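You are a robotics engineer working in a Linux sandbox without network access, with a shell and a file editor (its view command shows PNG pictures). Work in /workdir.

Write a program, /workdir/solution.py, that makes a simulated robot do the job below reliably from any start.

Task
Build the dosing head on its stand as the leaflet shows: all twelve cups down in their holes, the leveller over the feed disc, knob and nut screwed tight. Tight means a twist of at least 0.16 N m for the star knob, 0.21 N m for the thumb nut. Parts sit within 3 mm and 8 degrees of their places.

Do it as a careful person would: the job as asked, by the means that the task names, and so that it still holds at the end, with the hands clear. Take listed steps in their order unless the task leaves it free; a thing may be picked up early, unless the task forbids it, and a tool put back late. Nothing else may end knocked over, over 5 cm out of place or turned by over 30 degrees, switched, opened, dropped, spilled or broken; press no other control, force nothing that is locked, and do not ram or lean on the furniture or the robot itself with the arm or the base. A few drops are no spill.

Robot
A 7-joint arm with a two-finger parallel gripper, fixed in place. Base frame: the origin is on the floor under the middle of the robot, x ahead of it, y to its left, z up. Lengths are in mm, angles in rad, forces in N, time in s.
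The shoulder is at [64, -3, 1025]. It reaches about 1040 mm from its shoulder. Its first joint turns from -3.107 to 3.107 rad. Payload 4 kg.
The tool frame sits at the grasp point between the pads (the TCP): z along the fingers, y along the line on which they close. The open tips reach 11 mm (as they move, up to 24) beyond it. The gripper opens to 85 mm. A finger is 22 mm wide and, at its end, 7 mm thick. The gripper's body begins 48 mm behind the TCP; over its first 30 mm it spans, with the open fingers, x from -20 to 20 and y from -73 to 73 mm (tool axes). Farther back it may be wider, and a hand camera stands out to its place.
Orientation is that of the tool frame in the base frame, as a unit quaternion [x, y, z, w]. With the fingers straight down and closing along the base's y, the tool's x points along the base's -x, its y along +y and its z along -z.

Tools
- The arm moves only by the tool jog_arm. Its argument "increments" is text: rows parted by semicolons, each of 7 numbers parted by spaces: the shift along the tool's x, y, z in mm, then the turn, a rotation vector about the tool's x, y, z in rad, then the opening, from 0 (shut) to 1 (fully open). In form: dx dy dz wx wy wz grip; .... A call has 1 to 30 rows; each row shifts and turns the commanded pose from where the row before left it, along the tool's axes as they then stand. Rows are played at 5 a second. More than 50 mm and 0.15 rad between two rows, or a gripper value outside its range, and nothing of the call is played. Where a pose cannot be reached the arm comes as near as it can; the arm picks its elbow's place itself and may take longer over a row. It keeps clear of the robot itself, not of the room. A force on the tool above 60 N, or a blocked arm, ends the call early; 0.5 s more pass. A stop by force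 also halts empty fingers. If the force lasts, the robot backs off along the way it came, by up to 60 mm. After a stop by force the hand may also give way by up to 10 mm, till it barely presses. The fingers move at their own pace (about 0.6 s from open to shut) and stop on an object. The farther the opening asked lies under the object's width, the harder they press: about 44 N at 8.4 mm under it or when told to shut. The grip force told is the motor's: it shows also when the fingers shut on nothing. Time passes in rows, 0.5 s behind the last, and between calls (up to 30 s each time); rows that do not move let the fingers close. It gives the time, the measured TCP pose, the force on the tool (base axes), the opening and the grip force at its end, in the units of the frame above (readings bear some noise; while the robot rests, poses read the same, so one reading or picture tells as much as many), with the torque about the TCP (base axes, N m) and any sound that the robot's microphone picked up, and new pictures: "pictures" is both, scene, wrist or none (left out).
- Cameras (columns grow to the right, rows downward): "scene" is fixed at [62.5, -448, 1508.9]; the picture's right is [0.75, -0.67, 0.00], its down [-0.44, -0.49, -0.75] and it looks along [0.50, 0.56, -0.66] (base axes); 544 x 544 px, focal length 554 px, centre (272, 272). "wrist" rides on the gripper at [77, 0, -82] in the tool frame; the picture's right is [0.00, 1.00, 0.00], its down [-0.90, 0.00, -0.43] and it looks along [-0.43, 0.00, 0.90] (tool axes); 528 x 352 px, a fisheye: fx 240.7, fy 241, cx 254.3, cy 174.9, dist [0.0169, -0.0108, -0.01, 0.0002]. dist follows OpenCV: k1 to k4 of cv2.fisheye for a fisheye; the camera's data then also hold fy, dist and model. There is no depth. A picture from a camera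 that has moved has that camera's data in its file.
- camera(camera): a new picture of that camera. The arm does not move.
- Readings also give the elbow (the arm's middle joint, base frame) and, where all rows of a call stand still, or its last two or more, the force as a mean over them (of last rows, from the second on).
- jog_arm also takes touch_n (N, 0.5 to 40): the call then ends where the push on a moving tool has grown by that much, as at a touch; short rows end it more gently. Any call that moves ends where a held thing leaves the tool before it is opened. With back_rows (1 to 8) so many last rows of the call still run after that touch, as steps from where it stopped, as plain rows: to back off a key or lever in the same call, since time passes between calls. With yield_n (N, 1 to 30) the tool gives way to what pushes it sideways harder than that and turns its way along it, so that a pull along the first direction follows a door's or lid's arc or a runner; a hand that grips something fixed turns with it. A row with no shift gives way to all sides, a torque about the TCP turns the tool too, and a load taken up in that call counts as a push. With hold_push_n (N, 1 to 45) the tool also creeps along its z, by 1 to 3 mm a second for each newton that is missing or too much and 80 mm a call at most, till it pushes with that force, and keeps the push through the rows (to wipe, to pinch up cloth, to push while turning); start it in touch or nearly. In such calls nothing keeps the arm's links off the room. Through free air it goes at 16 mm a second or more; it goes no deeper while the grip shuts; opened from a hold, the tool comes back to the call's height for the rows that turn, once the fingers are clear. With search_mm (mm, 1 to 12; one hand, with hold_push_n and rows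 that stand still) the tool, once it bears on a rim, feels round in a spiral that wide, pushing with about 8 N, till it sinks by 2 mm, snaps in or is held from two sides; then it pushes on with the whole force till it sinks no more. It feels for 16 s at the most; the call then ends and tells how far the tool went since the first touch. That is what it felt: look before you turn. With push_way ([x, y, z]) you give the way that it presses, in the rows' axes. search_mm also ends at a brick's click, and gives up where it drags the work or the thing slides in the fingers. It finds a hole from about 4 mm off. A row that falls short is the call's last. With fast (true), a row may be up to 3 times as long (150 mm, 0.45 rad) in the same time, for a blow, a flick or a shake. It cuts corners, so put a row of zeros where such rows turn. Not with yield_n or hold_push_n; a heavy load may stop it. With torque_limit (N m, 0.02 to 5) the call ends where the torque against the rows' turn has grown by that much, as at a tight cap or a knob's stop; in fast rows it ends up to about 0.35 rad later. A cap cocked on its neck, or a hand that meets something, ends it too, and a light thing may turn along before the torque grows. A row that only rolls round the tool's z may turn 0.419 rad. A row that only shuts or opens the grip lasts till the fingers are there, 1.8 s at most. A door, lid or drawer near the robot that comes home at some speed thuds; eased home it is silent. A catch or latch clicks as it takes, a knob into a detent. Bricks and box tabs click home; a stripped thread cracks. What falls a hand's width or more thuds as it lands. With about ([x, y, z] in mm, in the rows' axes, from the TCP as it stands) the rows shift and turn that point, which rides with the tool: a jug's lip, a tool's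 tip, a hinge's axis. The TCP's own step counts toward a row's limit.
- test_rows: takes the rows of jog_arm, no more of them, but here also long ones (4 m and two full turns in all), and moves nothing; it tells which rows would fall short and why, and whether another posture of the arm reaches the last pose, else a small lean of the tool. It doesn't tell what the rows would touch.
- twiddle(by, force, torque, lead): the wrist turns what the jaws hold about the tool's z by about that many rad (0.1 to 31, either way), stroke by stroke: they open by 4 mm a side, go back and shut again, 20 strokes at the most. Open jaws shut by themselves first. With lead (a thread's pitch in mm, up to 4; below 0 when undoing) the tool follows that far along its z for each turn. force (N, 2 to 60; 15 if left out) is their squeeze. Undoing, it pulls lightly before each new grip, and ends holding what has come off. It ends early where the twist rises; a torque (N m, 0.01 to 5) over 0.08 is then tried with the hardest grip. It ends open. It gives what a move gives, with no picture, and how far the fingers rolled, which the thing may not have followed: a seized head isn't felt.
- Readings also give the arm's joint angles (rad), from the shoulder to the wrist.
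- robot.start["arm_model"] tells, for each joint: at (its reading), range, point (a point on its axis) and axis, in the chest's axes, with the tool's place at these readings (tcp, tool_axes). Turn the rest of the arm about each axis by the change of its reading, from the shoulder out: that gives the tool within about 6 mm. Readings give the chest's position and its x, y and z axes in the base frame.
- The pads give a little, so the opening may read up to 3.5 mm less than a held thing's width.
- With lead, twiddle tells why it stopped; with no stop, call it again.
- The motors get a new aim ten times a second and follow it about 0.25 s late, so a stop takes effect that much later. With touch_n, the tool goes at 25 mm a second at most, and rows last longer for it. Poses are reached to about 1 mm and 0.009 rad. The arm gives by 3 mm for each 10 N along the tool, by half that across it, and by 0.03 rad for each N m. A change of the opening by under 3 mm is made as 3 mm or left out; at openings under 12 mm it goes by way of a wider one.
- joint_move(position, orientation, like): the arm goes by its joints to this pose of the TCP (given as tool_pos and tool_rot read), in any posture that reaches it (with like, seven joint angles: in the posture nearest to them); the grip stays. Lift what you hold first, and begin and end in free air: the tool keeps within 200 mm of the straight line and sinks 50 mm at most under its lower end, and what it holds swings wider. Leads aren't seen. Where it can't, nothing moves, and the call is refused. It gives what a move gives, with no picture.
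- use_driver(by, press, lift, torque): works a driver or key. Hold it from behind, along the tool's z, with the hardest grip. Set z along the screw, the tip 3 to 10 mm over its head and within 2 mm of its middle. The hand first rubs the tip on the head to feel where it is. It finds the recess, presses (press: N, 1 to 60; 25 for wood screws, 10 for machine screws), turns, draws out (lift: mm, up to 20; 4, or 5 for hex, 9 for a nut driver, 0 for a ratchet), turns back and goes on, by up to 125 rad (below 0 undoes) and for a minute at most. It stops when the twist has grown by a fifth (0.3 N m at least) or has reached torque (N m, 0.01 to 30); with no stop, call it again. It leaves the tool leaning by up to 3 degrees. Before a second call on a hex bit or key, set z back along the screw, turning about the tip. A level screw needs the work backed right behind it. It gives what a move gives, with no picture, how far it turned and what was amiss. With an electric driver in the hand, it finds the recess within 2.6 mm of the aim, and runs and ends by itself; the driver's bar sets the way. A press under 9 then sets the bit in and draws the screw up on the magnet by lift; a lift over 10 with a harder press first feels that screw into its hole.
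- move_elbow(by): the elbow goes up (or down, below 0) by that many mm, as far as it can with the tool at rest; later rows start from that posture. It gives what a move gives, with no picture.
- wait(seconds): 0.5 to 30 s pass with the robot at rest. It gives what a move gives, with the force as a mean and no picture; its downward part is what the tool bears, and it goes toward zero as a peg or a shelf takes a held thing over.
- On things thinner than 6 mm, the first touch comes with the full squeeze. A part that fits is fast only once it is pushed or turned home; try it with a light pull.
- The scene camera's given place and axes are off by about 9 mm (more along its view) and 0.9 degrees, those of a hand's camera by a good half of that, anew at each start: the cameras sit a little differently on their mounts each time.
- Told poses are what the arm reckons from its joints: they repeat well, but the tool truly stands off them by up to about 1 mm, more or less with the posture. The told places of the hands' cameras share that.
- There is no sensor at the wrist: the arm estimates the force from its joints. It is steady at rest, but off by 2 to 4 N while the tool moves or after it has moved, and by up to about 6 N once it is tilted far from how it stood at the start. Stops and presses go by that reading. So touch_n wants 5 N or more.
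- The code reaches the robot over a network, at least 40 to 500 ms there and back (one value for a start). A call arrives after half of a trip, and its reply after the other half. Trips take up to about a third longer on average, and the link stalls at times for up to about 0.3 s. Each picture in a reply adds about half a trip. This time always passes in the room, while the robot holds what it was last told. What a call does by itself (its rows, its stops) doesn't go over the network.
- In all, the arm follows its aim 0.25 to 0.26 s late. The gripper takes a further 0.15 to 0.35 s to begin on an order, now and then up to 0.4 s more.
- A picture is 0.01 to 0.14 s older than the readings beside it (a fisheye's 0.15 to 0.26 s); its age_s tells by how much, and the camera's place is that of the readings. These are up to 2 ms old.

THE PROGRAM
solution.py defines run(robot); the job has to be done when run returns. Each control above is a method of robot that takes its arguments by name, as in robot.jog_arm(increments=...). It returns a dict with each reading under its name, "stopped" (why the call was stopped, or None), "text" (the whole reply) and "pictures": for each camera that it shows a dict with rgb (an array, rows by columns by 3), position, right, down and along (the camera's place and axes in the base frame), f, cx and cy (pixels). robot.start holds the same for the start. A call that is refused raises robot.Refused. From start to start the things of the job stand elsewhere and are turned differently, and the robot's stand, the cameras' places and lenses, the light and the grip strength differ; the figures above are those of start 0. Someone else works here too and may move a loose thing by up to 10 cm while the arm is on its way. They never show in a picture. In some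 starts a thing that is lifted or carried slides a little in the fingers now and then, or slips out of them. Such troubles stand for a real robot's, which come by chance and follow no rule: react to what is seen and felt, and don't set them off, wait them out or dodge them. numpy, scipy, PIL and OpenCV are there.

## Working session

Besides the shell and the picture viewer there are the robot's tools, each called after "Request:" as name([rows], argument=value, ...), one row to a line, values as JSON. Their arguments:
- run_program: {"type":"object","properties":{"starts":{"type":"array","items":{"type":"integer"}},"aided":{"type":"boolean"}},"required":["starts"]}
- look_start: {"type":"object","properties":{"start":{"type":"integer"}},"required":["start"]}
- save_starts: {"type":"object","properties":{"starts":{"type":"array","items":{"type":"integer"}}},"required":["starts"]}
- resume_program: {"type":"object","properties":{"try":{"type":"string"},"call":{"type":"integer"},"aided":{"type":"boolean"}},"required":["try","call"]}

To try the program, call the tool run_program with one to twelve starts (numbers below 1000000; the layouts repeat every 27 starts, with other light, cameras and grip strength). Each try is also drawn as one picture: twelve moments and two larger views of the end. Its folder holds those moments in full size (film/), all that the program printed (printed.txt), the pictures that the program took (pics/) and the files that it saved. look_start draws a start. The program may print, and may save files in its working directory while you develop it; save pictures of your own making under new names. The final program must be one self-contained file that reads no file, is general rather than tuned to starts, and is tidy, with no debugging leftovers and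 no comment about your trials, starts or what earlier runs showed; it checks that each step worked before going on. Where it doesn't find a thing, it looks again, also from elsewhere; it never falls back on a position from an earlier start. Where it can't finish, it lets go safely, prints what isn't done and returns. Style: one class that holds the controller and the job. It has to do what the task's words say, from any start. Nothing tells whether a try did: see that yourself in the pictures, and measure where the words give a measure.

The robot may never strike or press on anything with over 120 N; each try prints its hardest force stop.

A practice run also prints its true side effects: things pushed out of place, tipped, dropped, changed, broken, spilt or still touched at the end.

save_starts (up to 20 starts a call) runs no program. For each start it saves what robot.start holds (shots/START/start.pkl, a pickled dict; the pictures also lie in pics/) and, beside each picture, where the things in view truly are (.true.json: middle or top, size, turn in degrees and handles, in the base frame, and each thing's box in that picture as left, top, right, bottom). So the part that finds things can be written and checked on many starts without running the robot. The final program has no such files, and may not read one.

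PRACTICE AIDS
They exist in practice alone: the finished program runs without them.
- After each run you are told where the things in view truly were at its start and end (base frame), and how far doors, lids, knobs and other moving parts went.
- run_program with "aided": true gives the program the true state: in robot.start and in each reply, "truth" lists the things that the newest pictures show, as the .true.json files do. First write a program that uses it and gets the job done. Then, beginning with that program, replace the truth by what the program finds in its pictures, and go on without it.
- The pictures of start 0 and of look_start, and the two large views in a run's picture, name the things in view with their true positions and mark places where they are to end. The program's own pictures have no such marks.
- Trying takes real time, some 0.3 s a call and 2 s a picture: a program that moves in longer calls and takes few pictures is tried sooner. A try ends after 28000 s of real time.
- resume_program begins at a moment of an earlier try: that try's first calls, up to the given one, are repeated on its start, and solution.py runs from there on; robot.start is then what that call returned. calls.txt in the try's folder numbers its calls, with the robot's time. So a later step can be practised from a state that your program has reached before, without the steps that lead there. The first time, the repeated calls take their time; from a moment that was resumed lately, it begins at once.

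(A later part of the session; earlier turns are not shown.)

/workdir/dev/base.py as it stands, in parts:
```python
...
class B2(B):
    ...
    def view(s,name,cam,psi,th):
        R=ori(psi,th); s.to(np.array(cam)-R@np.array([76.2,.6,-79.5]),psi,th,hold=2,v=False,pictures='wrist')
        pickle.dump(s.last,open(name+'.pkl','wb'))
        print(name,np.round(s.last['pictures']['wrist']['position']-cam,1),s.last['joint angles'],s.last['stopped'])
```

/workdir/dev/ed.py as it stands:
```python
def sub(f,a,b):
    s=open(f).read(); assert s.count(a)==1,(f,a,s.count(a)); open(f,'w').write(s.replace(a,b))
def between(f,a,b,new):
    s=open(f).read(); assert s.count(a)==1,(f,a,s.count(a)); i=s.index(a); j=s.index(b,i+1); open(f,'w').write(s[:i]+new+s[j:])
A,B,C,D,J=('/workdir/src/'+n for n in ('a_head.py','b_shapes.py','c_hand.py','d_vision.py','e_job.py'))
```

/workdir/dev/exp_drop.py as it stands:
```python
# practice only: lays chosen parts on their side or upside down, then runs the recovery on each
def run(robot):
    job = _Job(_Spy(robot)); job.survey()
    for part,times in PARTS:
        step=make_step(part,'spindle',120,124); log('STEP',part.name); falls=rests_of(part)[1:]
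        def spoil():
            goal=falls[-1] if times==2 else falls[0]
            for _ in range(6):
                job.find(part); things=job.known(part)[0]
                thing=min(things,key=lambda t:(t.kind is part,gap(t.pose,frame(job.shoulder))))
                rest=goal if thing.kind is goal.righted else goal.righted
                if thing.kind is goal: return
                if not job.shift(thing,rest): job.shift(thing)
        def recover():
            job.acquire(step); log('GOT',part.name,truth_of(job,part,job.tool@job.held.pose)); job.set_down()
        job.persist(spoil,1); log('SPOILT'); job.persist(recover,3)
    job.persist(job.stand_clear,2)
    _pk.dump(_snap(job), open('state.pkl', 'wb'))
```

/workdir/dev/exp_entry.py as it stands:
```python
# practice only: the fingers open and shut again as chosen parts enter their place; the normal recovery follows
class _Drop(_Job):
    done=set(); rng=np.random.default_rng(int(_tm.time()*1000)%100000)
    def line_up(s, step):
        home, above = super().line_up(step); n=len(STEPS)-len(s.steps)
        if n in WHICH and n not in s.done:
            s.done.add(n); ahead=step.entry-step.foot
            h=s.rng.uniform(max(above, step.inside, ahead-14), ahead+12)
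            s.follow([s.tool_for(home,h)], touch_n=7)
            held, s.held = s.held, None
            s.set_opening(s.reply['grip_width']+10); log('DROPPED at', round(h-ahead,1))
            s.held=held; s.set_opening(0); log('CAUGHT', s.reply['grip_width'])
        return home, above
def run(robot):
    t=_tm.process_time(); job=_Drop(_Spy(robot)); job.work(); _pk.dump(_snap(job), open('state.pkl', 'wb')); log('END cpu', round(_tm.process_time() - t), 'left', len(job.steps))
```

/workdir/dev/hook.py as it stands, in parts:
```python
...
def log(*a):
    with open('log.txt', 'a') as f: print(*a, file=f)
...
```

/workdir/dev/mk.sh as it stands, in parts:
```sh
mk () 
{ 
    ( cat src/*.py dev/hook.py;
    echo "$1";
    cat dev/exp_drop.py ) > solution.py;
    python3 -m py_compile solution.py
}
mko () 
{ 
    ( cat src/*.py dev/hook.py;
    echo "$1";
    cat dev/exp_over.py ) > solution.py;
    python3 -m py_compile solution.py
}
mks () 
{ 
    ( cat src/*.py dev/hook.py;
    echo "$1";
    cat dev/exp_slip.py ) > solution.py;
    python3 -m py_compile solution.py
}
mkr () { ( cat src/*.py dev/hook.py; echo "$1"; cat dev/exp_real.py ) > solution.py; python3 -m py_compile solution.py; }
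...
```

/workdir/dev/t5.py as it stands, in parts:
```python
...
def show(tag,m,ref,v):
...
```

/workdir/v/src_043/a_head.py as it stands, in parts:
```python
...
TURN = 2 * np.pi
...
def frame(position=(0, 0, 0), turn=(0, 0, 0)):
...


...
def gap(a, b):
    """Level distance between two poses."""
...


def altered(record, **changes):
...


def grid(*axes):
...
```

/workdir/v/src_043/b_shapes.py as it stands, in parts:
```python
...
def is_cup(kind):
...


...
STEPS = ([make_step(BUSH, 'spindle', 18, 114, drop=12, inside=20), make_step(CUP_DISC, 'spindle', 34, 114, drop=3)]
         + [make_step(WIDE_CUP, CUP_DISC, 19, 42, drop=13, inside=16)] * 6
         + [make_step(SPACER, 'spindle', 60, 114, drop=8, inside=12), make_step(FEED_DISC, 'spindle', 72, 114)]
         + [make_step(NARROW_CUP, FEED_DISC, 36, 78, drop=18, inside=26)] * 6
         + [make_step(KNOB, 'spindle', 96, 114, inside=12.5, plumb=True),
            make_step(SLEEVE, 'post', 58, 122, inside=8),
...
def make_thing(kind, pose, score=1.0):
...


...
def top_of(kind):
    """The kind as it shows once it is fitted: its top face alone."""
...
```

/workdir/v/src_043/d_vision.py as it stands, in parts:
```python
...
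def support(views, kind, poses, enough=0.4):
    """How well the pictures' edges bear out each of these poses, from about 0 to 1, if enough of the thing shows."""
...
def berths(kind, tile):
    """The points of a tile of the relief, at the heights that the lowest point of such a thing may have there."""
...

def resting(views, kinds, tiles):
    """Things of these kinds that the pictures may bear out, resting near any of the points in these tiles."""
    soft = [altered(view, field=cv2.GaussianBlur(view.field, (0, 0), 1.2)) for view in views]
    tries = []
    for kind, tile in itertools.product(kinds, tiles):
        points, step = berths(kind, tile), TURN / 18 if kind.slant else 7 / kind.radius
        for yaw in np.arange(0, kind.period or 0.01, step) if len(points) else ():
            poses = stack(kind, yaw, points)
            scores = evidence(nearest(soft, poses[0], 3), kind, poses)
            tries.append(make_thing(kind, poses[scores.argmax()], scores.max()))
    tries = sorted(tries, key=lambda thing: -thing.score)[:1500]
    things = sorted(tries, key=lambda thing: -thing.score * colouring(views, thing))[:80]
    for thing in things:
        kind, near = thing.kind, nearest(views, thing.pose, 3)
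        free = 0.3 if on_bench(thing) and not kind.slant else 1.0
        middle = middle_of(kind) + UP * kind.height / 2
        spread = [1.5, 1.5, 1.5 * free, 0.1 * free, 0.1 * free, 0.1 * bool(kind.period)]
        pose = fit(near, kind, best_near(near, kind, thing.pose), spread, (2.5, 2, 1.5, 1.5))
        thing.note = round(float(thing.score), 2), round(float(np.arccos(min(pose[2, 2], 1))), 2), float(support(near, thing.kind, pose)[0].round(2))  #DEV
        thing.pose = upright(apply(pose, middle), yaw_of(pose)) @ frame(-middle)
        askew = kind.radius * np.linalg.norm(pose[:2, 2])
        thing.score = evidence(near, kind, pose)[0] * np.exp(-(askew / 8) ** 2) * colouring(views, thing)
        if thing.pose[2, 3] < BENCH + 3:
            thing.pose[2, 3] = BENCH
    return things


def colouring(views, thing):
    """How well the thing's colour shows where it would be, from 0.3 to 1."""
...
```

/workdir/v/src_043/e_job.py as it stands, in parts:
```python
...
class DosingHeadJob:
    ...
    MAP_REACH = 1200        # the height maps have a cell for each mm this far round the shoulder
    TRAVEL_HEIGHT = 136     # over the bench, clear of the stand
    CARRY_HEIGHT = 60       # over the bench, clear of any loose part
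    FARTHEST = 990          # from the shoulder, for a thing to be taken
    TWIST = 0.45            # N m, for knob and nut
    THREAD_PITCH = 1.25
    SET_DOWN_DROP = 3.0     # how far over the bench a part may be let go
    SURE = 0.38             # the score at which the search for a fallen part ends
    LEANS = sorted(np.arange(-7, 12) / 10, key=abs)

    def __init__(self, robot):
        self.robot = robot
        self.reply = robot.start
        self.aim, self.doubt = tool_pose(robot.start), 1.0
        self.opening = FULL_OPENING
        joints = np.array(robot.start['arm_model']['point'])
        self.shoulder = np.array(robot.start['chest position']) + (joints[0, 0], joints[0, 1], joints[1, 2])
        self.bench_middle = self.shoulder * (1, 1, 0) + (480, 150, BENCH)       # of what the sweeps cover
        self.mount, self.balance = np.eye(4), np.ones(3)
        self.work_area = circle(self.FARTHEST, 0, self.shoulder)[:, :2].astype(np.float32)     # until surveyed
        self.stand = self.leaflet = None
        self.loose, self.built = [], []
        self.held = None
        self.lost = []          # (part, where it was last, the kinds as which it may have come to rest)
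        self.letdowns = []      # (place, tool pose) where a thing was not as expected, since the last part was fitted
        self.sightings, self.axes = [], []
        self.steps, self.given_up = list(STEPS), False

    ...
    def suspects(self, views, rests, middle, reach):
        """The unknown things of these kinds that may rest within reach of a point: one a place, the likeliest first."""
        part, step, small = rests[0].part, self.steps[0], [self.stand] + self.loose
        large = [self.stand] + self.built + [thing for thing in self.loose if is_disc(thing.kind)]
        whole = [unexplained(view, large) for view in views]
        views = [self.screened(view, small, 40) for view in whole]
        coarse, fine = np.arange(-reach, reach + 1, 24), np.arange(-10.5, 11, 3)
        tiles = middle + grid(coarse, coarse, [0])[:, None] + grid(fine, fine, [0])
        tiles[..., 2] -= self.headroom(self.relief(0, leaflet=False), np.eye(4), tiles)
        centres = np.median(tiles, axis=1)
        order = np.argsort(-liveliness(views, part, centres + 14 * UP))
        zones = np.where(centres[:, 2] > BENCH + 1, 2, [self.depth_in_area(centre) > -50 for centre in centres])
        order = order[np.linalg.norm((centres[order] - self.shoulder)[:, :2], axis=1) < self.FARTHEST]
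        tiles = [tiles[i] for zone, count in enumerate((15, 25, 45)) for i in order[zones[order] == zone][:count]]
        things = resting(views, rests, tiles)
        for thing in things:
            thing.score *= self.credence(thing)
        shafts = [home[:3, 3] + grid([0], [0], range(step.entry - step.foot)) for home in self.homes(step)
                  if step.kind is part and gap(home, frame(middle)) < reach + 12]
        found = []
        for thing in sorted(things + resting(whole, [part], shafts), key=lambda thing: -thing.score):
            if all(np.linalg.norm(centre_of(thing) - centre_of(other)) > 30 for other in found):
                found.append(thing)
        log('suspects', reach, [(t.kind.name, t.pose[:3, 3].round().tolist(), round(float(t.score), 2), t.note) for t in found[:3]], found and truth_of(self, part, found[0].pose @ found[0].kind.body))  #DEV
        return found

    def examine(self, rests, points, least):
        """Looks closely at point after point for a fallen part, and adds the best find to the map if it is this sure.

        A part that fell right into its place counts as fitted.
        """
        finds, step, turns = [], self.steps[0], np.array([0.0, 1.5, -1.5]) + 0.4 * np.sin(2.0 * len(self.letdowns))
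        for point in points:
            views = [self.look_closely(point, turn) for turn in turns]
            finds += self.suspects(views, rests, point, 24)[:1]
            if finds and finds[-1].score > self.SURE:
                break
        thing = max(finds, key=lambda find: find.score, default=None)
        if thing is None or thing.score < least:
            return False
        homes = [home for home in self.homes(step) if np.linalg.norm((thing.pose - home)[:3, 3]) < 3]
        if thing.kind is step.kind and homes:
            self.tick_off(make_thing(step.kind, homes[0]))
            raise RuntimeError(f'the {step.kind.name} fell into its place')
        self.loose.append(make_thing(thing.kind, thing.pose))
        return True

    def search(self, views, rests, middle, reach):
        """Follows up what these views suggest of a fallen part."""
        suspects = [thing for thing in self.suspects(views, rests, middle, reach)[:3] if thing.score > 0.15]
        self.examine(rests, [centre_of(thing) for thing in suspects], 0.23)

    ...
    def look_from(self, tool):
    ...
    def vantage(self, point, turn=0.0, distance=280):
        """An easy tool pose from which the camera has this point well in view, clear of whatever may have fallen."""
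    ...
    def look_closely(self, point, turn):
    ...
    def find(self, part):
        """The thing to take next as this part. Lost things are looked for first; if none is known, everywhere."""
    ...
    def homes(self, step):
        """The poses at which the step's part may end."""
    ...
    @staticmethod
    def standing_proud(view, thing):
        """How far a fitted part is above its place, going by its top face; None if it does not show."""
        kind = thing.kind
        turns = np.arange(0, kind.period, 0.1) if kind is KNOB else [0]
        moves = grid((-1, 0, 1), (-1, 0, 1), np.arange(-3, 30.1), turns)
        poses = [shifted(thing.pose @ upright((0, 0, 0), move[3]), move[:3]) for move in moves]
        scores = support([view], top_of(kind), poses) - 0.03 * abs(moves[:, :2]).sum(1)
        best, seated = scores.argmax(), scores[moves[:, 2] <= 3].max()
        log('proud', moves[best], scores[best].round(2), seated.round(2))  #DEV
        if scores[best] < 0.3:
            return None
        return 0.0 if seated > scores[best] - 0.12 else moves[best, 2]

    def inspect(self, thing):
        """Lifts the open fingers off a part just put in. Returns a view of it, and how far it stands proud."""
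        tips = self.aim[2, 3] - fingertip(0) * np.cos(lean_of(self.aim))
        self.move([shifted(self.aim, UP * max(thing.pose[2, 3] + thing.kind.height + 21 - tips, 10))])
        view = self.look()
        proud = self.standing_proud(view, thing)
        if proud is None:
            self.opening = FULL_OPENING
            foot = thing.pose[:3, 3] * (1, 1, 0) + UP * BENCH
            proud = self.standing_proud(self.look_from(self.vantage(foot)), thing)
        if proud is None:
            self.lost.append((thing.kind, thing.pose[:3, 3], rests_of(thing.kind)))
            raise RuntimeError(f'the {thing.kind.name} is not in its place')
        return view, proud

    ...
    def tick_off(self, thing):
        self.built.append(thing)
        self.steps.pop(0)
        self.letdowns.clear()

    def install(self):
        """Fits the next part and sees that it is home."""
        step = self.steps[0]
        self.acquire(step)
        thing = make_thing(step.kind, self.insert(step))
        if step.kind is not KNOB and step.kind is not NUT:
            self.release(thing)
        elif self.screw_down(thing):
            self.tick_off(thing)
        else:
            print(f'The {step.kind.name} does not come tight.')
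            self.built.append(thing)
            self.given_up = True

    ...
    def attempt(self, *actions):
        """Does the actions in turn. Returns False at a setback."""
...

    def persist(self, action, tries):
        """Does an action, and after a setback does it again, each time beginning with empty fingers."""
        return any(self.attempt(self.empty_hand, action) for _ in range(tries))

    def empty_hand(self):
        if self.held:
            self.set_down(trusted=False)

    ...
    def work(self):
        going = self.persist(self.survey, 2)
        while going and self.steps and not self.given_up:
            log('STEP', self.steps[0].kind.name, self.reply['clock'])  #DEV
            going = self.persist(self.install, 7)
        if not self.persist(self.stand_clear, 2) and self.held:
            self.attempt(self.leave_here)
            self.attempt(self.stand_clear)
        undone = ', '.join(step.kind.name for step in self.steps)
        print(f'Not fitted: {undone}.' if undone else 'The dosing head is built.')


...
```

```bash
cd /workdir && python3 - <<'EOF'
exec(open('dev/ed.py').read())
between(D,'def resting(views, kinds, tiles):','        for yaw in np.arange(0, kind.period or 0.01','''def resting(views, places):
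    """Things that the pictures may bear out, for places given as a kind and the points near which it may rest."""
    soft = [altered(view, field=cv2.GaussianBlur(view.field, (0, 0), 1.2)) for view in views]
    tries = []
    for kind, points in places:
        step = TURN / 18 if kind.slant else 7 / kind.radius
''')
sub(J,"things = resting(views, rests, tiles)","things = resting(views, [(kind, berths(kind, tile)) for kind in rests for tile in tiles])")
sub(J,"""        shafts = [home[:3, 3] + grid([0], [0], range(step.entry - step.foot)) for home in self.homes(step)
""","""        shafts = [(part, home[:3, 3] + grid([0], [0], range(step.entry - step.foot))) for home in self.homes(step)
""")
sub(J,"resting(whole, [part], shafts)","resting(whole, shafts)")
between(J,'    def examine(self, rests, points, least):','    def search(self','''    def check_homes(self, views, part, point):
        """Ticks the step off, and breaks off the work on it, if these views of a point show its part in its place."""
        step = self.steps[0]
        for home in self.homes(step) if step.kind is part else ():
            thing = make_thing(part, home)
            least = (0.4 if is_cup(part) else 0.25) / colouring(views, thing)       # an empty hole is rather like a cup
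            if gap(home, frame(point)) < 36 and self.standing_proud(views, thing, least) == 0:
                self.tick_off(thing)
                raise RuntimeError(f'the {part.name} fell into its place')

    def examine(self, rests, points, least):
        """Looks closely at point after point for a fallen part, and adds the best find to the map if it is this sure."""
        finds, turns = [], np.array([0.0, 1.5, -1.5]) + 0.4 * np.sin(2.0 * len(self.letdowns))
        for point in points:
            views = [self.look_closely(point, turn) for turn in turns]
            self.check_homes(views, rests[0].part, point)
            finds += self.suspects(views, rests, point, 24)[:1]
            if finds and finds[-1].score > self.SURE:
                break
        thing = max(finds, key=lambda find: find.score, default=None)
        if thing is None or thing.score < least:
            return False
        self.loose.append(make_thing(thing.kind, thing.pose))
        return True

''')
sub(J,"def standing_proud(view, thing):","def standing_proud(views, thing, least=0.3):")
sub(J,'''None if it does not show."""''','''None if it does not show that well."""''')
sub(J,"scores = support([view], top_of(kind), poses) - 0.03","scores = support(views, top_of(kind), poses) - 0.03")
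sub(J,"        if scores[best] < 0.3:\n            return None","        if scores[best] < least:\n            return None")
sub(J,"log('proud', moves[best], scores[best].round(2), seated.round(2))","log('proud', moves[best], scores[best].round(2), seated.round(2), round(least, 2))")
sub(J,"proud = self.standing_proud(view, thing)","proud = self.standing_proud([view], thing)")
sub(J,"self.standing_proud(self.look_from(self.vantage(foot)), thing)","self.standing_proud([self.look_from(self.vantage(foot))], thing)")
sub(J,"self.steps, self.given_up = list(STEPS), False","self.steps, self.tries_left = list(STEPS), self.TRIES")
sub(J,"    LEANS = sorted","    TRIES = 7               # for each step\n    LEANS = sorted")
sub(J,"        self.steps.pop(0)\n        self.letdowns.clear()\n","        self.steps.pop(0)\n        self.letdowns.clear()\n        self.tries_left = self.TRIES\n")
sub(J,"            self.given_up = True","            self.tries_left = 0")
between(J,"        going = self.persist(self.survey, 2)","        if not self.persist(self.stand_clear","""        surveyed = self.persist(self.survey)
        while surveyed and self.steps and self.tries_left:
            log('STEP', self.steps[0].kind.name, self.reply['clock'])  #DEV
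            self.tries_left -= 1
            self.attempt(self.empty_hand, self.install)
""")
sub(J,"self.persist(self.stand_clear, 2)","self.persist(self.stand_clear)")
between(J,"    def persist(self, action, tries):","    def empty_hand",'''    def persist(self, action):
        """Does an action, and after a setback does it once more, each time beginning with empty fingers."""
        return any(self.attempt(self.empty_hand, action) for _ in range(2))

''')
EOF
grep -n "given_up\|resting(\|standing_proud(\|persist(" src/*.py dev/*.py | cut -c1-170; awk 'length>120 && !/#DEV/' src/*.py; source dev/mk.sh; mke "WHICH=(0,1,2,7,8,9,10,15,16,17,18,19)"
```

```text
src/d_vision.py:353:def resting(views, places):
src/e_job.py:305:        things = resting(views, [(kind, berths(kind, tile)) for kind in rests for tile in tiles])
src/e_job.py:311:        for thing in sorted(things + resting(whole, shafts), key=lambda thing: -thing.score):
src/e_job.py:323:            if gap(home, frame(point)) < 36 and self.standing_proud(views, thing, least) == 0:
src/e_job.py:849:    def standing_proud(views, thing, least=0.3):
src/e_job.py:867:        proud = self.standing_proud([view], thing)
src/e_job.py:871:            proud = self.standing_proud([self.look_from(self.vantage(foot))], thing)
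src/e_job.py:936:    def persist(self, action):
src/e_job.py:955:        surveyed = self.persist(self.survey)
src/e_job.py:960:        if not self.persist(self.stand_clear) and self.held:
dev/exp_drop.py:16:        job.persist(spoil,1); log('SPOILT'); job.persist(recover,3)
dev/exp_drop.py:17:    job.persist(job.stand_clear,2)
dev/exp_over.py:6:    for _ in range(keep): job.persist(lambda: job.install(job.steps[0]),4)
dev/exp_over.py:19:    for _ in range((4,8)[stage]): job.persist(drop,1)
        """Looks closely at point after point for a fallen part, and adds the best find to the map if it is this sure."""
```

```bash
cd /workdir && python3 - <<'EOF'
exec(open('dev/ed.py').read())
sub(J,'"""Looks closely at point after point for a fallen part, and adds the best find to the map if it is this sure."""','"""Looks closely at point after point for a fallen part, and maps the best find if it is this sure."""')
EOF
source dev/mk.sh; mke "WHICH=(0,1,2,7,8,9,10,15,16,17,18,19)"
```

```text
(no output)
```

Request:
run_program(starts=[2700,57,61,73,62,66], aided=true)

```text
start 2700: the program ran to its end; ended at 1823 s after 869 calls; force stops 0; side effects: none; picture: runs/045_start2700/film.png
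truly, at the start (base frame, mm): thrust bush middle [460.0, 93.0, 748.0], turned 13.0 degrees; cup disc middle [686.0, 387.0, 753.0], turned 22.0 degrees; wide cup middle [429.0, 151.0, 754.0], turned 83.0 degrees; wide cup middle [448.0, 378.0, 754.0], turned -81.0 degrees; wide cup middle [545.0, 397.0, 754.0], turned -6.0 degrees; wide cup middle [401.0, 312.0, 754.0], turned 8.0 degrees; wide cup middle [563.0, 585.0, 754.0], turned 171.0 degrees; wide cup middle [521.0, 662.0, 754.0], turned 146.0 degrees; dose spacer middle [439.0, 466.0, 746.0], turned -22.0 degrees; feed disc middle [676.0, -32.0, 752.0], turned -110.0 degrees; narrow cup middle [530.0, 317.0, 763.0], turned -65.0 degrees; narrow cup middle [541.0, 91.0, 763.0], turned -105.0 degrees; narrow cup middle [570.0, -261.0, 763.0], turned -167.0 degrees; narrow cup middle [619.0, -196.0, 763.0], turned -84.0 degrees; narrow cup middle [800.0, -170.0, 763.0], turned 66.0 degrees; narrow cup middle [430.0, -112.0, 763.0], turned 152.0 degrees
truly, at the end (base frame, mm): cup disc middle [665.0, 210.0, 787.0], turned 30.0 degrees; wide cup middle [692.0, 165.0, 773.0], turned 5.0 degrees; wide cup middle [639.0, 166.0, 773.0], turned 82.0 degrees; wide cup middle [612.0, 210.0, 773.0], turned 48.0 degrees; feed disc middle [665.0, 210.0, 824.0], turned -90.0 degrees; narrow cup middle [692.0, 165.0, 799.0], turned -113.0 degrees; narrow cup middle [638.0, 255.0, 799.0], turned -141.0 degrees; narrow cup middle [613.0, 210.0, 799.0], turned -140.0 degrees; narrow cup middle [639.0, 165.0, 799.0], turned 20.0 degrees; narrow cup middle [716.0, 210.0, 799.0], turned 78.0 degrees; narrow cup middle [691.0, 255.0, 799.0], turned -162.0 degrees; post sleeve middle [664.0, 112.0, 811.0], turned 156.0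 degrees; leaf leveller middle [665.0, 140.0, 835.0], turned -90.0 degrees; star knob middle [665.0, 210.0, 848.0], turned -179.0 degrees; thumb nut middle [665.0, 113.0, 854.0], turned -158.0 degrees
Setback: the thrust bush slipped out of the fingers.
Setback: the thrust bush fell into its place.
Setback: the cup disc slipped out of the fingers.
Setback: the cup disc fell into its place.
Setback: the wide cup slipped out of the fingers.
Setback: the wide cup fell into its place.
Setback: the wide cup slipped out of the fingers.
Setback: the wide cup fell into its place.
Setback: the dose spacer slipped out of the fingers.
Setback: the dose spacer fell into its place.
Setback: the feed disc slipped out of the fingers.
Setback: the feed disc fell into its place.
Setback: the narrow cup slipped out of the fingers.
Setback: the narrow cup fell into its place.
Setback: the narrow cup slipped out of the fingers.
Setback: the narrow cup slipped out of the fingers.
Setback: the narrow cup fell into its place.
Setback: the star knob slipped out of the fingers.
Setback: the arm did not arrive (None).
Setback: the post sleeve slipped out of the fingers.
Setback: the post sleeve fell into its place.
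Setback: the leveller slipped out of the fingers.
Setback: the leveller fell into its place.
Setback: the arm did not arrive (None).
The dosing head is built.

start 57: the program ran to its end; ended at 8579 s after 3232 calls; force stops 0; side effects: none; picture: runs/045_start57/film.png
truly, at the start (base frame, mm): thrust bush middle [411.0, 198.0, 748.0], turned 40.0 degrees; cup disc middle [431.0, 421.0, 753.0], turned -25.0 degrees; wide cup middle [199.0, 472.0, 754.0], turned 58.0 degrees; wide cup middle [212.0, 280.0, 754.0], turned -80.0 degrees; wide cup middle [327.0, 552.0, 754.0], turned 179.0 degrees; wide cup middle [348.0, 297.0, 754.0], turned 66.0 degrees; wide cup middle [495.0, 125.0, 754.0], turned -115.0 degrees; wide cup middle [265.0, 377.0, 754.0], turned -150.0 degrees; dose spacer middle [523.0, 25.0, 746.0], turned -137.0 degrees; feed disc middle [782.0, 131.0, 752.0], turned 26.0 degrees; narrow cup middle [817.0, -16.0, 763.0], turned -55.0 degrees; narrow cup middle [622.0, -104.0, 763.0], turned -1.0 degrees; narrow cup middle [688.0, -44.0, 763.0], turned -43.0 degrees; narrow cup middle [654.0, 59.0, 763.0], turned 80.0 degrees; narrow cup middle [928.0, -22.0, 763.0], turned 70.0 degrees; narrow cup middle [729.0, -115.0, 763.0], turned 161.0 degrees
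truly, at the end (base frame, mm): cup disc middle [605.0, 265.0, 787.0], turned -45.0 degrees; wide cup middle [568.0, 229.0, 773.0], turned 105.0 degrees; wide cup middle [618.0, 216.0, 773.0], turned -159.0 degrees; feed disc middle [605.0, 265.0, 824.0], turned 75.0 degrees; narrow cup middle [641.0, 302.0, 799.0], turned -11.0 degrees; narrow cup middle [618.0, 216.0, 799.0], turned 96.0 degrees; narrow cup middle [568.0, 229.0, 799.0], turned -34.0 degrees; narrow cup middle [591.0, 315.0, 799.0], turned 134.0 degrees; narrow cup middle [654.0, 253.0, 799.0], turned 37.0 degrees; narrow cup middle [554.0, 279.0, 799.0], turned 147.0 degrees; post sleeve middle [673.0, 197.0, 811.0], turned -114.0 degrees; leaf leveller middle [654.0, 216.0, 835.0], turned -45.0 degrees; star knob middle [605.0, 265.0, 848.0], turned -12.0 degrees; thumb nut middle [673.0, 197.0, 854.0], turned 13.0 degrees
Setback: the thrust bush slipped out of the fingers.
Setback: the thrust bush fell into its place.
Setback: the cup disc slipped out of the fingers.
Setback: the cup disc fell into its place.
Setback: the wide cup slipped out of the fingers.
Setback: the wide cup fell into its place.
Setback: the wide cup slipped out of the fingers.
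Setback: the wide cup fell into its place.
Setback: the dose spacer slipped out of the fingers.
Setback: the dose spacer fell into its place.
Setback: the feed disc slipped out of the fingers.
Setback: the feed disc fell into its place.
Setback: the narrow cup slipped out of the fingers.
Setback: the narrow cup fell into its place.
Setback: the narrow cup slipped out of the fingers.
Setback: the narrow cup fell into its place.
Setback: the post sleeve slipped out of the fingers.
Setback: the post sleeve fell into its place.
Setback: the leveller slipped out of the fingers.
Setback: the hand met something above the leveller.
Setback: the leveller could not be taken.
Setback: no leveller was found.
Setback: the arm did not arrive (None).
Setback: the thumb nut slipped out of the fingers.
Setback: the arm did not arrive (None).
The dosing head is built.

start 61: the program ran to its end; ended at 1860 s after 982 calls; force stops 0; side effects: none; picture: runs/045_start61/film.png
truly, at the start (base frame, mm): thrust bush middle [462.0, 506.0, 748.0], turned 103.0 degrees; cup disc middle [732.0, 292.0, 753.0], turned -96.0 degrees; wide cup middle [476.0, 385.0, 754.0], turned 170.0 degrees; wide cup middle [508.0, 160.0, 754.0], turned 73.0 degrees; wide cup middle [441.0, 257.0, 754.0], turned 172.0 degrees; wide cup middle [470.0, 79.0, 754.0], turned 0.0 degrees; wide cup middle [563.0, 485.0, 754.0], turned 18.0 degrees; wide cup middle [544.0, 403.0, 754.0], turned -93.0 degrees; dose spacer middle [549.0, -45.0, 746.0], turned -121.0 degrees; feed disc middle [701.0, -163.0, 752.0], turned -100.0 degrees; narrow cup middle [405.0, 46.0, 763.0], turned -9.0 degrees; narrow cup middle [491.0, -148.0, 763.0], turned 9.0 degrees; narrow cup middle [570.0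, -115.0, 763.0], turned 39.0 degrees; narrow cup middle [476.0, -262.0, 763.0], turned 69.0 degrees; narrow cup middle [506.0, 12.0, 763.0], turned 179.0 degrees; narrow cup middle [584.0, -319.0, 763.0], turned 176.0 degrees
truly, at the end (base frame, mm): cup disc middle [665.0, 110.0, 787.0], turned -90.0 degrees; wide cup middle [640.0, 155.0, 773.0], turned -105.0 degrees; wide cup middle [640.0, 65.0, 773.0], turned 165.0 degrees; wide cup middle [692.0, 155.0, 773.0], turned -163.0 degrees; wide cup middle [614.0, 110.0, 773.0], turned -125.0 degrees; feed disc middle [665.0, 110.0, 824.0], turned -90.0 degrees; narrow cup middle [718.0, 110.0, 799.0], turned -7.0 degrees; narrow cup middle [692.0, 65.0, 799.0], turned 40.0 degrees; narrow cup middle [639.0, 65.0, 799.0], turned 113.0 degrees; narrow cup middle [691.0, 155.0, 799.0], turned 48.0 degrees; narrow cup middle [640.0, 155.0, 799.0], turned 127.0 degrees; narrow cup middle [613.0, 110.0, 799.0], turned 138.0 degrees; post sleeve middle [665.0, 14.0, 812.0], turned 131.0 degrees; leaf leveller middle [665.0, 41.0, 835.0], turned -90.0 degrees; star knob middle [665.0, 110.0, 848.0], turned -119.0 degrees; thumb nut middle [665.0, 13.0, 861.0], turned -121.0 degrees
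Setback: the thrust bush slipped out of the fingers.
Setback: the thrust bush fell into its place.
Setback: the cup disc slipped out of the fingers.
Setback: the cup disc fell into its place.
Setback: the wide cup slipped out of the fingers.
Setback: the wide cup fell into its place.
Setback: the wide cup does not go in.
Setback: the wide cup slipped out of the fingers.
Setback: the wide cup fell into its place.
Setback: the dose spacer slipped out of the fingers.
Setback: the dose spacer fell into its place.
Setback: the feed disc slipped out of the fingers.
Setback: the feed disc fell into its place.
Setback: the narrow cup slipped out of the fingers.
Setback: the narrow cup fell into its place.
Setback: the narrow cup slipped out of the fingers.
Setback: the narrow cup fell into its place.
Setback: the star knob slipped out of the fingers.
Setback: the arm did not arrive (None).
Setback: the post sleeve slipped out of the fingers.
Setback: the post sleeve fell into its place.
Setback: the leveller slipped out of the fingers.
Setback: the leveller fell into its place.
Setback: the thumb nut slipped out of the fingers.
Setback: the thumb nut slipped out of the fingers.
Setback: the thumb nut slipped out of the fingers.
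Setback: the thumb nut slipped out of the fingers.
Setback: the thumb nut slipped out of the fingers.
Setback: the thumb nut slipped out of the fingers.
Setback: the thumb nut slipped out of the fingers.
Not fitted: thumb nut.

start 73: the program ran to its end; ended at 1353 s after 642 calls; force stops 0; side effects: none; picture: runs/045_start73/film.png
truly, at the start (base frame, mm): thrust bush middle [452.0, 265.0, 748.0], turned -115.0 degrees; cup disc middle [617.0, 371.0, 753.0], turned 92.0 degrees; wide cup middle [730.0, 204.0, 754.0], turned 50.0 degrees; wide cup middle [537.0, 588.0, 754.0], turned 117.0 degrees; wide cup middle [426.0, 481.0, 754.0], turned -98.0 degrees; wide cup middle [439.0, 389.0, 754.0], turned 100.0 degrees; wide cup middle [649.0, 512.0, 754.0], turned 23.0 degrees; wide cup middle [518.0, 698.0, 754.0], turned -145.0 degrees; dose spacer middle [419.0, 171.0, 746.0], turned -176.0 degrees; feed disc middle [621.0, -13.0, 752.0], turned -103.0 degrees; narrow cup middle [423.0, -194.0, 763.0], turned -50.0 degrees; narrow cup middle [386.0, 115.0, 763.0], turned -145.0 degrees; narrow cup middle [775.0, -134.0, 763.0], turned -116.0 degrees; narrow cup middle [486.0, 186.0, 763.0], turned -54.0 degrees; narrow cup middle [448.0, 75.0, 763.0], turned -46.0 degrees; narrow cup middle [595.0, -191.0, 763.0], turned -63.0 degrees
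truly, at the end (base frame, mm): cup disc middle [615.0, 210.0, 787.0], turned 90.0 degrees; wide cup middle [641.0, 254.0, 773.0], turned -161.0 degrees; wide cup middle [590.0, 165.0, 773.0], turned 101.0 degrees; wide cup middle [562.0, 210.0, 773.0], turned -31.0 degrees; wide cup middle [588.0, 254.0, 773.0], turned 112.0 degrees; feed disc middle [615.0, 210.0, 824.0], turned -89.0 degrees; narrow cup middle [589.0, 165.0, 799.0], turned -75.0 degrees; narrow cup middle [588.0, 255.0, 799.0], turned -118.0 degrees; narrow cup middle [668.0, 211.0, 799.0], turned -129.0 degrees; narrow cup middle [562.0, 210.0, 799.0], turned -67.0 degrees; narrow cup middle [641.0, 165.0, 799.0], turned -55.0 degrees; narrow cup middle [641.0, 255.0, 799.0], turned -11.0 degrees; post sleeve middle [615.0, 113.0, 811.0], turned 43.0 degrees; leaf leveller middle [615.0, 140.0, 835.0], turned -90.0 degrees; star knob middle [615.0, 210.0, 848.0], turned 150.0 degrees; thumb nut middle [615.0, 113.0, 854.0], turned 58.0 degrees
Setback: the thrust bush slipped out of the fingers.
Setback: the thrust bush fell into its place.
Setback: the cup disc slipped out of the fingers.
Setback: the cup disc fell into its place.
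Setback: the wide cup slipped out of the fingers.
Setback: the wide cup fell into its place.
Setback: the wide cup slipped out of the fingers.
Setback: the wide cup fell into its place.
Setback: the dose spacer slipped out of the fingers.
Setback: the dose spacer fell into its place.
Setback: the feed disc slipped out of the fingers.
Setback: the feed disc fell into its place.
Setback: the narrow cup slipped out of the fingers.
Setback: the narrow cup fell into its place.
Setback: the narrow cup slipped out of the fingers.
Setback: the narrow cup fell into its place.
Setback: the post sleeve slipped out of the fingers.
Setback: the post sleeve fell into its place.
Setback: the leveller slipped out of the fingers.
Setback: the leveller fell into its place.
The dosing head is built.

start 62: the program ran to its end; ended at 1601 s after 688 calls; force stops 0; side effects: none; picture: runs/045_start62/film.png
truly, at the start (base frame, mm): thrust bush middle [368.0, 196.0, 748.0], turned 160.0 degrees; cup disc middle [447.0, 434.0, 753.0], turned -90.0 degrees; wide cup middle [393.0, 705.0, 754.0], turned 179.0 degrees; wide cup middle [453.0, 613.0, 754.0], turned 16.0 degrees; wide cup middle [350.0, 580.0, 754.0], turned -31.0 degrees; wide cup middle [521.0, 702.0, 754.0], turned -18.0 degrees; wide cup middle [345.0, 286.0, 754.0], turned 64.0 degrees; wide cup middle [442.0, 552.0, 754.0], turned -179.0 degrees; dose spacer middle [318.0, 137.0, 746.0], turned -28.0 degrees; feed disc middle [598.0, 6.0, 752.0], turned 91.0 degrees; narrow cup middle [320.0, -80.0, 763.0], turned 143.0 degrees; narrow cup middle [335.0, 10.0, 763.0], turned 126.0 degrees; narrow cup middle [431.0, -138.0, 763.0], turned 62.0 degrees; narrow cup middle [637.0, -134.0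, 763.0], turned -77.0 degrees; narrow cup middle [344.0, -148.0, 763.0], turned -175.0 degrees; narrow cup middle [563.0, -189.0, 763.0], turned -150.0 degrees
truly, at the end (base frame, mm): cup disc middle [565.0, 260.0, 787.0], turned 150.0 degrees; wide cup middle [513.0, 260.0, 773.0], turned -106.0 degrees; wide cup middle [539.0, 215.0, 773.0], turned -179.0 degrees; feed disc middle [565.0, 260.0, 824.0], turned 90.0 degrees; narrow cup middle [539.0, 305.0, 799.0], turned -89.0 degrees; narrow cup middle [591.0, 215.0, 799.0], turned 82.0 degrees; narrow cup middle [539.0, 216.0, 799.0], turned 95.0 degrees; narrow cup middle [592.0, 304.0, 799.0], turned 24.0 degrees; narrow cup middle [513.0, 260.0, 799.0], turned -112.0 degrees; narrow cup middle [617.0, 260.0, 799.0], turned -111.0 degrees; post sleeve middle [565.0, 163.0, 811.0], turned 84.0 degrees; leaf leveller middle [565.0, 190.0, 835.0], turned -90.0 degrees; star knob middle [565.0, 260.0, 847.0], turned 62.0 degrees; thumb nut middle [565.0, 163.0, 854.0], turned -142.0 degrees
Setback: the thrust bush slipped out of the fingers.
Setback: the thrust bush fell into its place.
Setback: the cup disc slipped out of the fingers.
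Setback: the cup disc fell into its place.
Setback: the wide cup slipped out of the fingers.
Setback: the wide cup fell into its place.
Setback: the wide cup slipped out of the fingers.
Setback: the wide cup fell into its place.
Setback: the dose spacer slipped out of the fingers.
Setback: the dose spacer fell into its place.
Setback: the feed disc slipped out of the fingers.
Setback: the feed disc fell into its place.
Setback: the narrow cup slipped out of the fingers.
Setback: the narrow cup fell into its place.
Setback: the narrow cup slipped out of the fingers.
Setback: the narrow cup fell into its place.
Setback: the post sleeve slipped out of the fingers.
Setback: the post sleeve fell into its place.
Setback: the leveller slipped out of the fingers.
Setback: the leveller fell into its place.
Setback: the thumb nut slipped out of the fingers.
The dosing head is built.

start 66: the program ran to its end; ended at 1701 s after 709 calls; force stops 0; side effects: none; picture: runs/045_start66/film.png
truly, at the start (base frame, mm): thrust bush middle [432.0, 344.0, 748.0], turned 177.0 degrees; cup disc middle [691.0, 502.0, 753.0], turned -70.0 degrees; wide cup middle [455.0, 686.0, 754.0], turned -104.0 degrees; wide cup middle [631.0, 663.0, 754.0], turned -51.0 degrees; wide cup middle [526.0, 486.0, 754.0], turned -167.0 degrees; wide cup middle [507.0, 202.0, 754.0], turned 43.0 degrees; wide cup middle [522.0, 626.0, 754.0], turned -161.0 degrees; wide cup middle [534.0, 290.0, 754.0], turned 47.0 degrees; dose spacer middle [458.0, 120.0, 746.0], turned 12.0 degrees; feed disc middle [803.0, -122.0, 752.0], turned -155.0 degrees; narrow cup middle [606.0, -44.0, 763.0], turned 21.0 degrees; narrow cup middle [538.0, -156.0, 763.0], turned 146.0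 degrees; narrow cup middle [543.0, 131.0, 763.0], turned 175.0 degrees; narrow cup middle [539.0, -2.0, 763.0], turned -41.0 degrees; narrow cup middle [460.0, 3.0, 763.0], turned -107.0 degrees; narrow cup middle [635.0, -135.0, 763.0], turned 85.0 degrees
truly, at the end (base frame, mm): cup disc middle [665.0, 260.0, 787.0], turned -29.0 degrees; wide cup middle [613.0, 258.0, 773.0], turned -165.0 degrees; wide cup middle [637.0, 304.0, 773.0], turned -108.0 degrees; wide cup middle [640.0, 215.0, 773.0], turned -104.0 degrees; wide cup middle [690.0, 305.0, 773.0], turned 50.0 degrees; feed disc middle [665.0, 260.0, 824.0], turned -90.0 degrees; narrow cup middle [613.0, 259.0, 799.0], turned 31.0 degrees; narrow cup middle [638.0, 305.0, 799.0], turned 133.0 degrees; narrow cup middle [692.0, 216.0, 799.0], turned 146.0 degrees; narrow cup middle [717.0, 261.0, 799.0], turned 31.0 degrees; narrow cup middle [691.0, 305.0, 799.0], turned -109.0 degrees; narrow cup middle [639.0, 214.0, 799.0], turned 135.0 degrees; post sleeve middle [665.0, 163.0, 811.0], turned 70.0 degrees; leaf leveller middle [665.0, 190.0, 835.0], turned -91.0 degrees; star knob middle [665.0, 260.0, 848.0], turned 0.0 degrees; thumb nut middle [665.0, 163.0, 854.0], turned -3.0 degrees
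Setback: the thrust bush slipped out of the fingers.
Setback: the thrust bush fell into its place.
Setback: the cup disc slipped out of the fingers.
Setback: the cup disc fell into its place.
Setback: the wide cup slipped out of the fingers.
Setback: the wide cup fell into its place.
Setback: the wide cup slipped out of the fingers.
Setback: the wide cup fell into its place.
Setback: the dose spacer slipped out of the fingers.
Setback: the dose spacer fell into its place.
Setback: the feed disc slipped out of the fingers.
Setback: the feed disc fell into its place.
Setback: the narrow cup slipped out of the fingers.
Setback: the narrow cup fell into its place.
Setback: the narrow cup slipped out of the fingers.
Setback: the narrow cup fell into its place.
Setback: the star knob slipped out of the fingers.
Setback: the arm did not arrive (None).
Setback: the post sleeve slipped out of the fingers.
Setback: the post sleeve fell into its place.
Setback: the leveller slipped out of the fingers.
Setback: the leveller fell into its place.
The dosing head is built.
```

```bash
cd /workdir && f() { awk "/^STEP $2/{p=1} /^STEP $3/{p=0} p" runs/045_start$1/log.txt | grep -v '\[pic' | grep -v '^seen' | cut -c1-230 | head -$4; }; echo == 66 knob; f 66 'star knob' 'post sleeve' 40; echo == 61 nut; f 61 'thumb nut' 'xx' 36
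```

```text
== 66 knob
STEP star knob 931.2
plan star knob 0.1 (0.0, 39, 8)
sure star knob 0.55
grasp [ 0.24 -0.1  22.  ] [ 0.31  0.07 22.  ] [0.56] 38.1
release [666.1 259.5 836. ] 0.1 0.0
hold [0.59] 0.59 [ 0.03 -0.02 -0.03] 0.67 [2.19 0.87 1.51] [-0.06 -0.04]  0.49 
entry [ 0.45 -0.27 21.87]
DROPPED at 11.6
SETBACK the star knob slipped out of the fingers 
STEP star knob 964.9
proud [0.  0.  8.  0.9] 0.53 0.26 0.26
suspects 24 [('star knob', [666.0, 260.0, 844.0], 0.43, (0.26, 0.04, 0.44)), ('slanting star knob', [662.0, 239.0, 807.0], 0.12, (0.11, 0.03, 0.14)), ('slanting star knob', [656.0, 234.0, 740.0], 0.08, (0.08, 0.02, 0.12))] 
plan star knob 0.0 (0.0, 39, 8)
sure star knob 0.54
grasp [-0.3   0.36 22.15] [-0.28  0.38 22.15] [0.55] 38.1
release [599.9  -7.9 740. ] 0.0 0.0
SETBACK the arm did not arrive (None) 
STEP star knob 1024.4
release [599.9  -7.9 740. ] 0.0 0.0
hold [0.63] 0.6 [ 0.01 -0.02 -0.32] 0.69 [ 4.38 -0.19  2.86] [-0.09  0.01]  -0.01 
suspects 24 [('star knob', [601.0, -7.0, 740.0], 0.63, (0.37, 0.02, 0.64)), ('toppled star knob', [626.0, -33.0, 740.0], 0.07, (0.08, 0.0, 0.1)), ('toppled star knob', [568.0, -30.0, 740.0], 0.06, (0.08, 0.0, 0.09))] 
plan star knob 0.1 (0.0, 39, 8)
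sure star knob 0.59
grasp [ 0.48  0.54 22.5 ] [ 0.45  0.26 22.51] [0.54] 38.1
release [666.1 259.5 836. ] 0.1 0.0
hold [0.6] 0.57 [ 0.02  0.   -0.23] 0.63 [1.58 0.7  0.71] [-0.05 -0.03]  0.52 
entry [ 0.05 -0.03 21.16]
lowered 7.6 0.0
twiddle [666.1, 259.8, 872.8] 15.708 None
twiddle [665.8, 260.1, 871.5] 12.566 None
twiddle [665.8, 259.6, 869.5] 8.727 the twist at the wrist rose to the torque asked for
twiddle [665.7, 259.6, 869.7] 0.017 the twist at the wrist rose to the torque asked for
proud [ 0.  0. -1.  0.] 0.52 0.52 0.3
== 61 nut
STEP thumb nut 1290.7
plan thumb nut 100.0 None
plan thumb nut 2.4 (0.2, 28, 5)
sure thumb nut 0.81
grasp [-2.16 -0.8  23.84] [-2.2   0.05 23.84] [0.79] 29.6
release [642.1 -97.  740. ] 0.0 0.0
hold [0.57] 0.57 [-0.01  0.    0.06] 0.69 [ 0.17 -0.28  3.78] [ 0.24 -0.03]  -0.13 
plan thumb nut 0.3 (0.0, 28, 5)
sure thumb nut 0.81
grasp [-0.11  0.12 23.7 ] [-0.44 -0.04 23.7 ] [0.77] 29.2
release [665.5  11.6 844. ] 0.0 0.0
hold [0.76] 0.8 [ 0.01 -0.03  0.49] 0.86 [ 1.66 -0.02  1.72] [-0.03 -0.01]  0.13 
entry [-0.15  0.05 21.69]
DROPPED at 9.0
SETBACK the thumb nut slipped out of the fingers 
STEP thumb nut 1342.2
proud [ 0.  0. 10.  0.] 0.79 0.3 0.29
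suspects 24 [('thumb nut', [666.0, 12.0, 855.0], 0.39, (0.2, 0.03, 0.5))] 
plan thumb nut 0.0 (0.0, 28, 5)
sure thumb nut 0.81
grasp [ 0.18 -0.08 23.65] [ 0.54  0.06 23.65] [0.79] 29.6
release [ 559.6 -205.4  740. ] 0.0 0.0
SETBACK the thumb nut slipped out of the fingers 
STEP thumb nut 1387.8
proud [ 0.  0. 10.  0.] 0.77 0.31 0.29
suspects 24 [('thumb nut', [666.0, 12.0, 855.0], 0.4, (0.2, 0.05, 0.51))] 
plan thumb nut 0.0 (0.0, 28, 5)
sure thumb nut 0.79
grasp [-0.07  0.11 23.94] [ 0.3   0.14 23.94] [0.73] 29.2
release [ 559.6 -205.4  740. ] 0.0 0.0
  ! call 820 1431.8 [674.5, 12.5, 953.0] 0.0 ['stopped in row 1: the held thing left the tool; the commanded pose is now the measured one']
SETBACK the thumb nut slipped out of the fingers 
STEP thumb nut 1433.5
proud [0. 0. 9. 0.] 0.78 0.28 0.28
suspects 24 [('thumb nut', [666.0, 11.0, 855.0], 0.51, (0.29, 0.02, 0.57))] 
plan thumb nut 0.0 (0.0, 28, 5)
```

```bash
cd /workdir && f() { awk "/^STEP $2/{p=1} /^STEP $3/{p=0} p" runs/045_start$1/log.txt | grep -v '^seen' | cut -c1-250 | head -$4; }; echo == 57 lev; f 57 'leveller' 'thumb' 50; echo == 2700 nut;  f 2700 'thumb nut' 'xx' 36 | grep -v '\[pic'
```

```text
== 57 lev
STEP leveller 1176.0
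plan leveller 100.0 None
plan leveller 2.7 (0.3, 18.5, 8)
  [pic 128 call 586]
  [pic 129 call 589]
sure leveller 0.92
  [pic 130 call 592]
grasp [-3.02 -0.35 23.77] [-3.32 -0.27 23.68] [0.9] 16.0
release [722.6   0.1 740. ] 0.0 0.0
  [pic 131 call 596]
hold [0.87] 0.9 [-0.    0.05 -0.3 ] 0.97 [1.22 0.51 1.36] [-0.01  0.  ]  0.0 
plan leveller 3.2 (0.0, 18.5, 8)
  [pic 132 call 602]
  [pic 133 call 605]
sure leveller 0.89
  [pic 134 call 608]
grasp [-0.35 -0.14 23.3 ] [-0.65 -0.39 23.3 ] [0.88] 16.0
release [672.7 197.  824. ] 1.5 0.0
  [pic 135 call 613]
hold [0.72] 0.78 [-0.03 -0.01 -0.61] 0.84 [ 0.49 -1.51 -0.99] [-0.05  0.04]  2.35 
entry [ 0.05 -0.13 42.17]
DROPPED at 8.7
SETBACK the leveller slipped out of the fingers 
STEP leveller 1236.6
  [pic 136 call 623]
  [pic 137 call 627]
  [pic 138 call 631]
proud [ 0. -1. 18.  0.] 0.25 0.13 0.28
suspects 24 [('leveller', [662.0, 188.0, 819.0], 0.3, (0.21, 0.01, 0.33)), ('toppled leveller', [666.0, 176.0, 753.0], 0.12, (0.12, 0.03, 0.15)), ('toppled leveller', [604.0, 250.0, 818.0], 0.11, (0.11, 0.03, 0.14))] 
  [pic 139 call 634]
  [pic 140 call 637]
  [pic 141 call 640]
suspects 264 [('toppled leveller', [478.0, -21.0, 740.0], 0.38, (0.27, 0.02, 0.48)), ('toppled leveller', [454.0, 3.0, 740.0], 0.31, (0.24, 0.02, 0.42)), ('leveller', [675.0, 198.0, 832.0], 0.18, (0.2, 0.05, 0.33))] 
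  [pic 142 call 644]
  [pic 143 call 649]
  [pic 144 call 654]
suspects 24 [('upturned leveller', [467.0, -7.0, 740.0], 0.19, (0.2, 0.01, 0.26)), ('upturned leveller', [435.0, 25.0, 740.0], 0.17, (0.2, 0.0, 0.26)), ('upturned leveller', [443.0, 16.0, 740.0], 0.11, (0.21, 0.01, 0.24))] 
  [pic 145 call 659]
  [pic 146 call 664]
  [pic 147 call 669]
suspects 24 [('upturned leveller', [445.0, 16.0, 740.0], 0.2, (0.21, 0.0, 0.27)), ('upturned leveller', [414.0, 45.0, 740.0], 0.18, (0.22, 0.01, 0.27)), ('upturned leveller', [387.0, 73.0, 740.0], 0.13, (0.22, 0.01, 0.29))] 
  [pic 148 call 674]
  [pic 149 call 678]
  [pic 150 call 682]
proud [ 0. -1. 19.  0.] 0.23 0.11 0.27
suspects 24 [('leveller', [663.0, 189.0, 821.0], 0.22, (0.15, 0.01, 0.25)), ('toppled leveller', [622.0, 209.0, 749.0], 0.12, (0.12, 0.03, 0.16)), ('leveller', [604.0, 252.0, 822.0], 0.1, (0.12, 0.05, 0.15))] 
  [pic 151 call 685]
  [pic 152 call 688]
  [pic 153 call 691]
  [pic 154 call 694]
== 2700 nut
STEP thumb nut 1513.4
plan thumb nut 0.7 (0.0, 28, 5)
sure thumb nut 0.73
grasp [-0.04  0.09 23.6 ] [ 0.53  0.1  23.6 ] [0.73] 28.0
release [665.8 113.5 844. ] 0.3 0.0
hold [0.78] 0.78 [ 0.    0.01 -0.05] 0.77 [3.16 0.43 3.07] [-0.06 -0.01]  0.13 
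SETBACK the arm did not arrive (None) 
STEP thumb nut 1534.2
release [600.   0. 740.] 0.0 0.0
hold [0.67] 0.76 [ 0.01 -0.02  1.05] 0.83 [ 3.33 -0.32  3.69] [-0.08  0.  ]  -0.01 
suspects 24 [('thumb nut', [600.0, -1.0, 740.0], 0.65, (0.52, 0.02, 0.78)), ('toppled thumb nut', [576.0, -17.0, 740.0], 0.03, (0.07, 0.0, 0.1)), ('toppled thumb nut', [606.0, 29.0, 740.0], 0.03, (0.05, 0.0, 0.08))] 
plan thumb nut 0.3 (0.0, 28, 5)
sure thumb nut 0.68
grasp [-0.12 -0.29 23.1 ] [-0.71  0.26 23.1 ] [0.7] 27.6
release [665.8 113.5 844. ] 0.1 0.0
hold [0.65] 0.72 [ 0.02 -0.01  0.68] 0.79 [-0.2  -0.5  -0.51] [-0.02 -0.01]  0.78 
entry [ 0.44  0.05 21.48]
DROPPED at -3.2
CAUGHT 27.6
lowered 15.1 0.0
  ! call 854 1621.8 [666.7, 113.4, 885.3] 27.6 ['the tool went since the first touch: [0.5, -0.1, -1.3]']
search [ 0.14 -0.02  0.  ] 13.884761657337663 None
hold [-0.06] 0.72 [ 0.   -0.   -4.13] 0.75 [ 0.27  0.11 -4.45] [-0.01 -0.03]  0.8 
```

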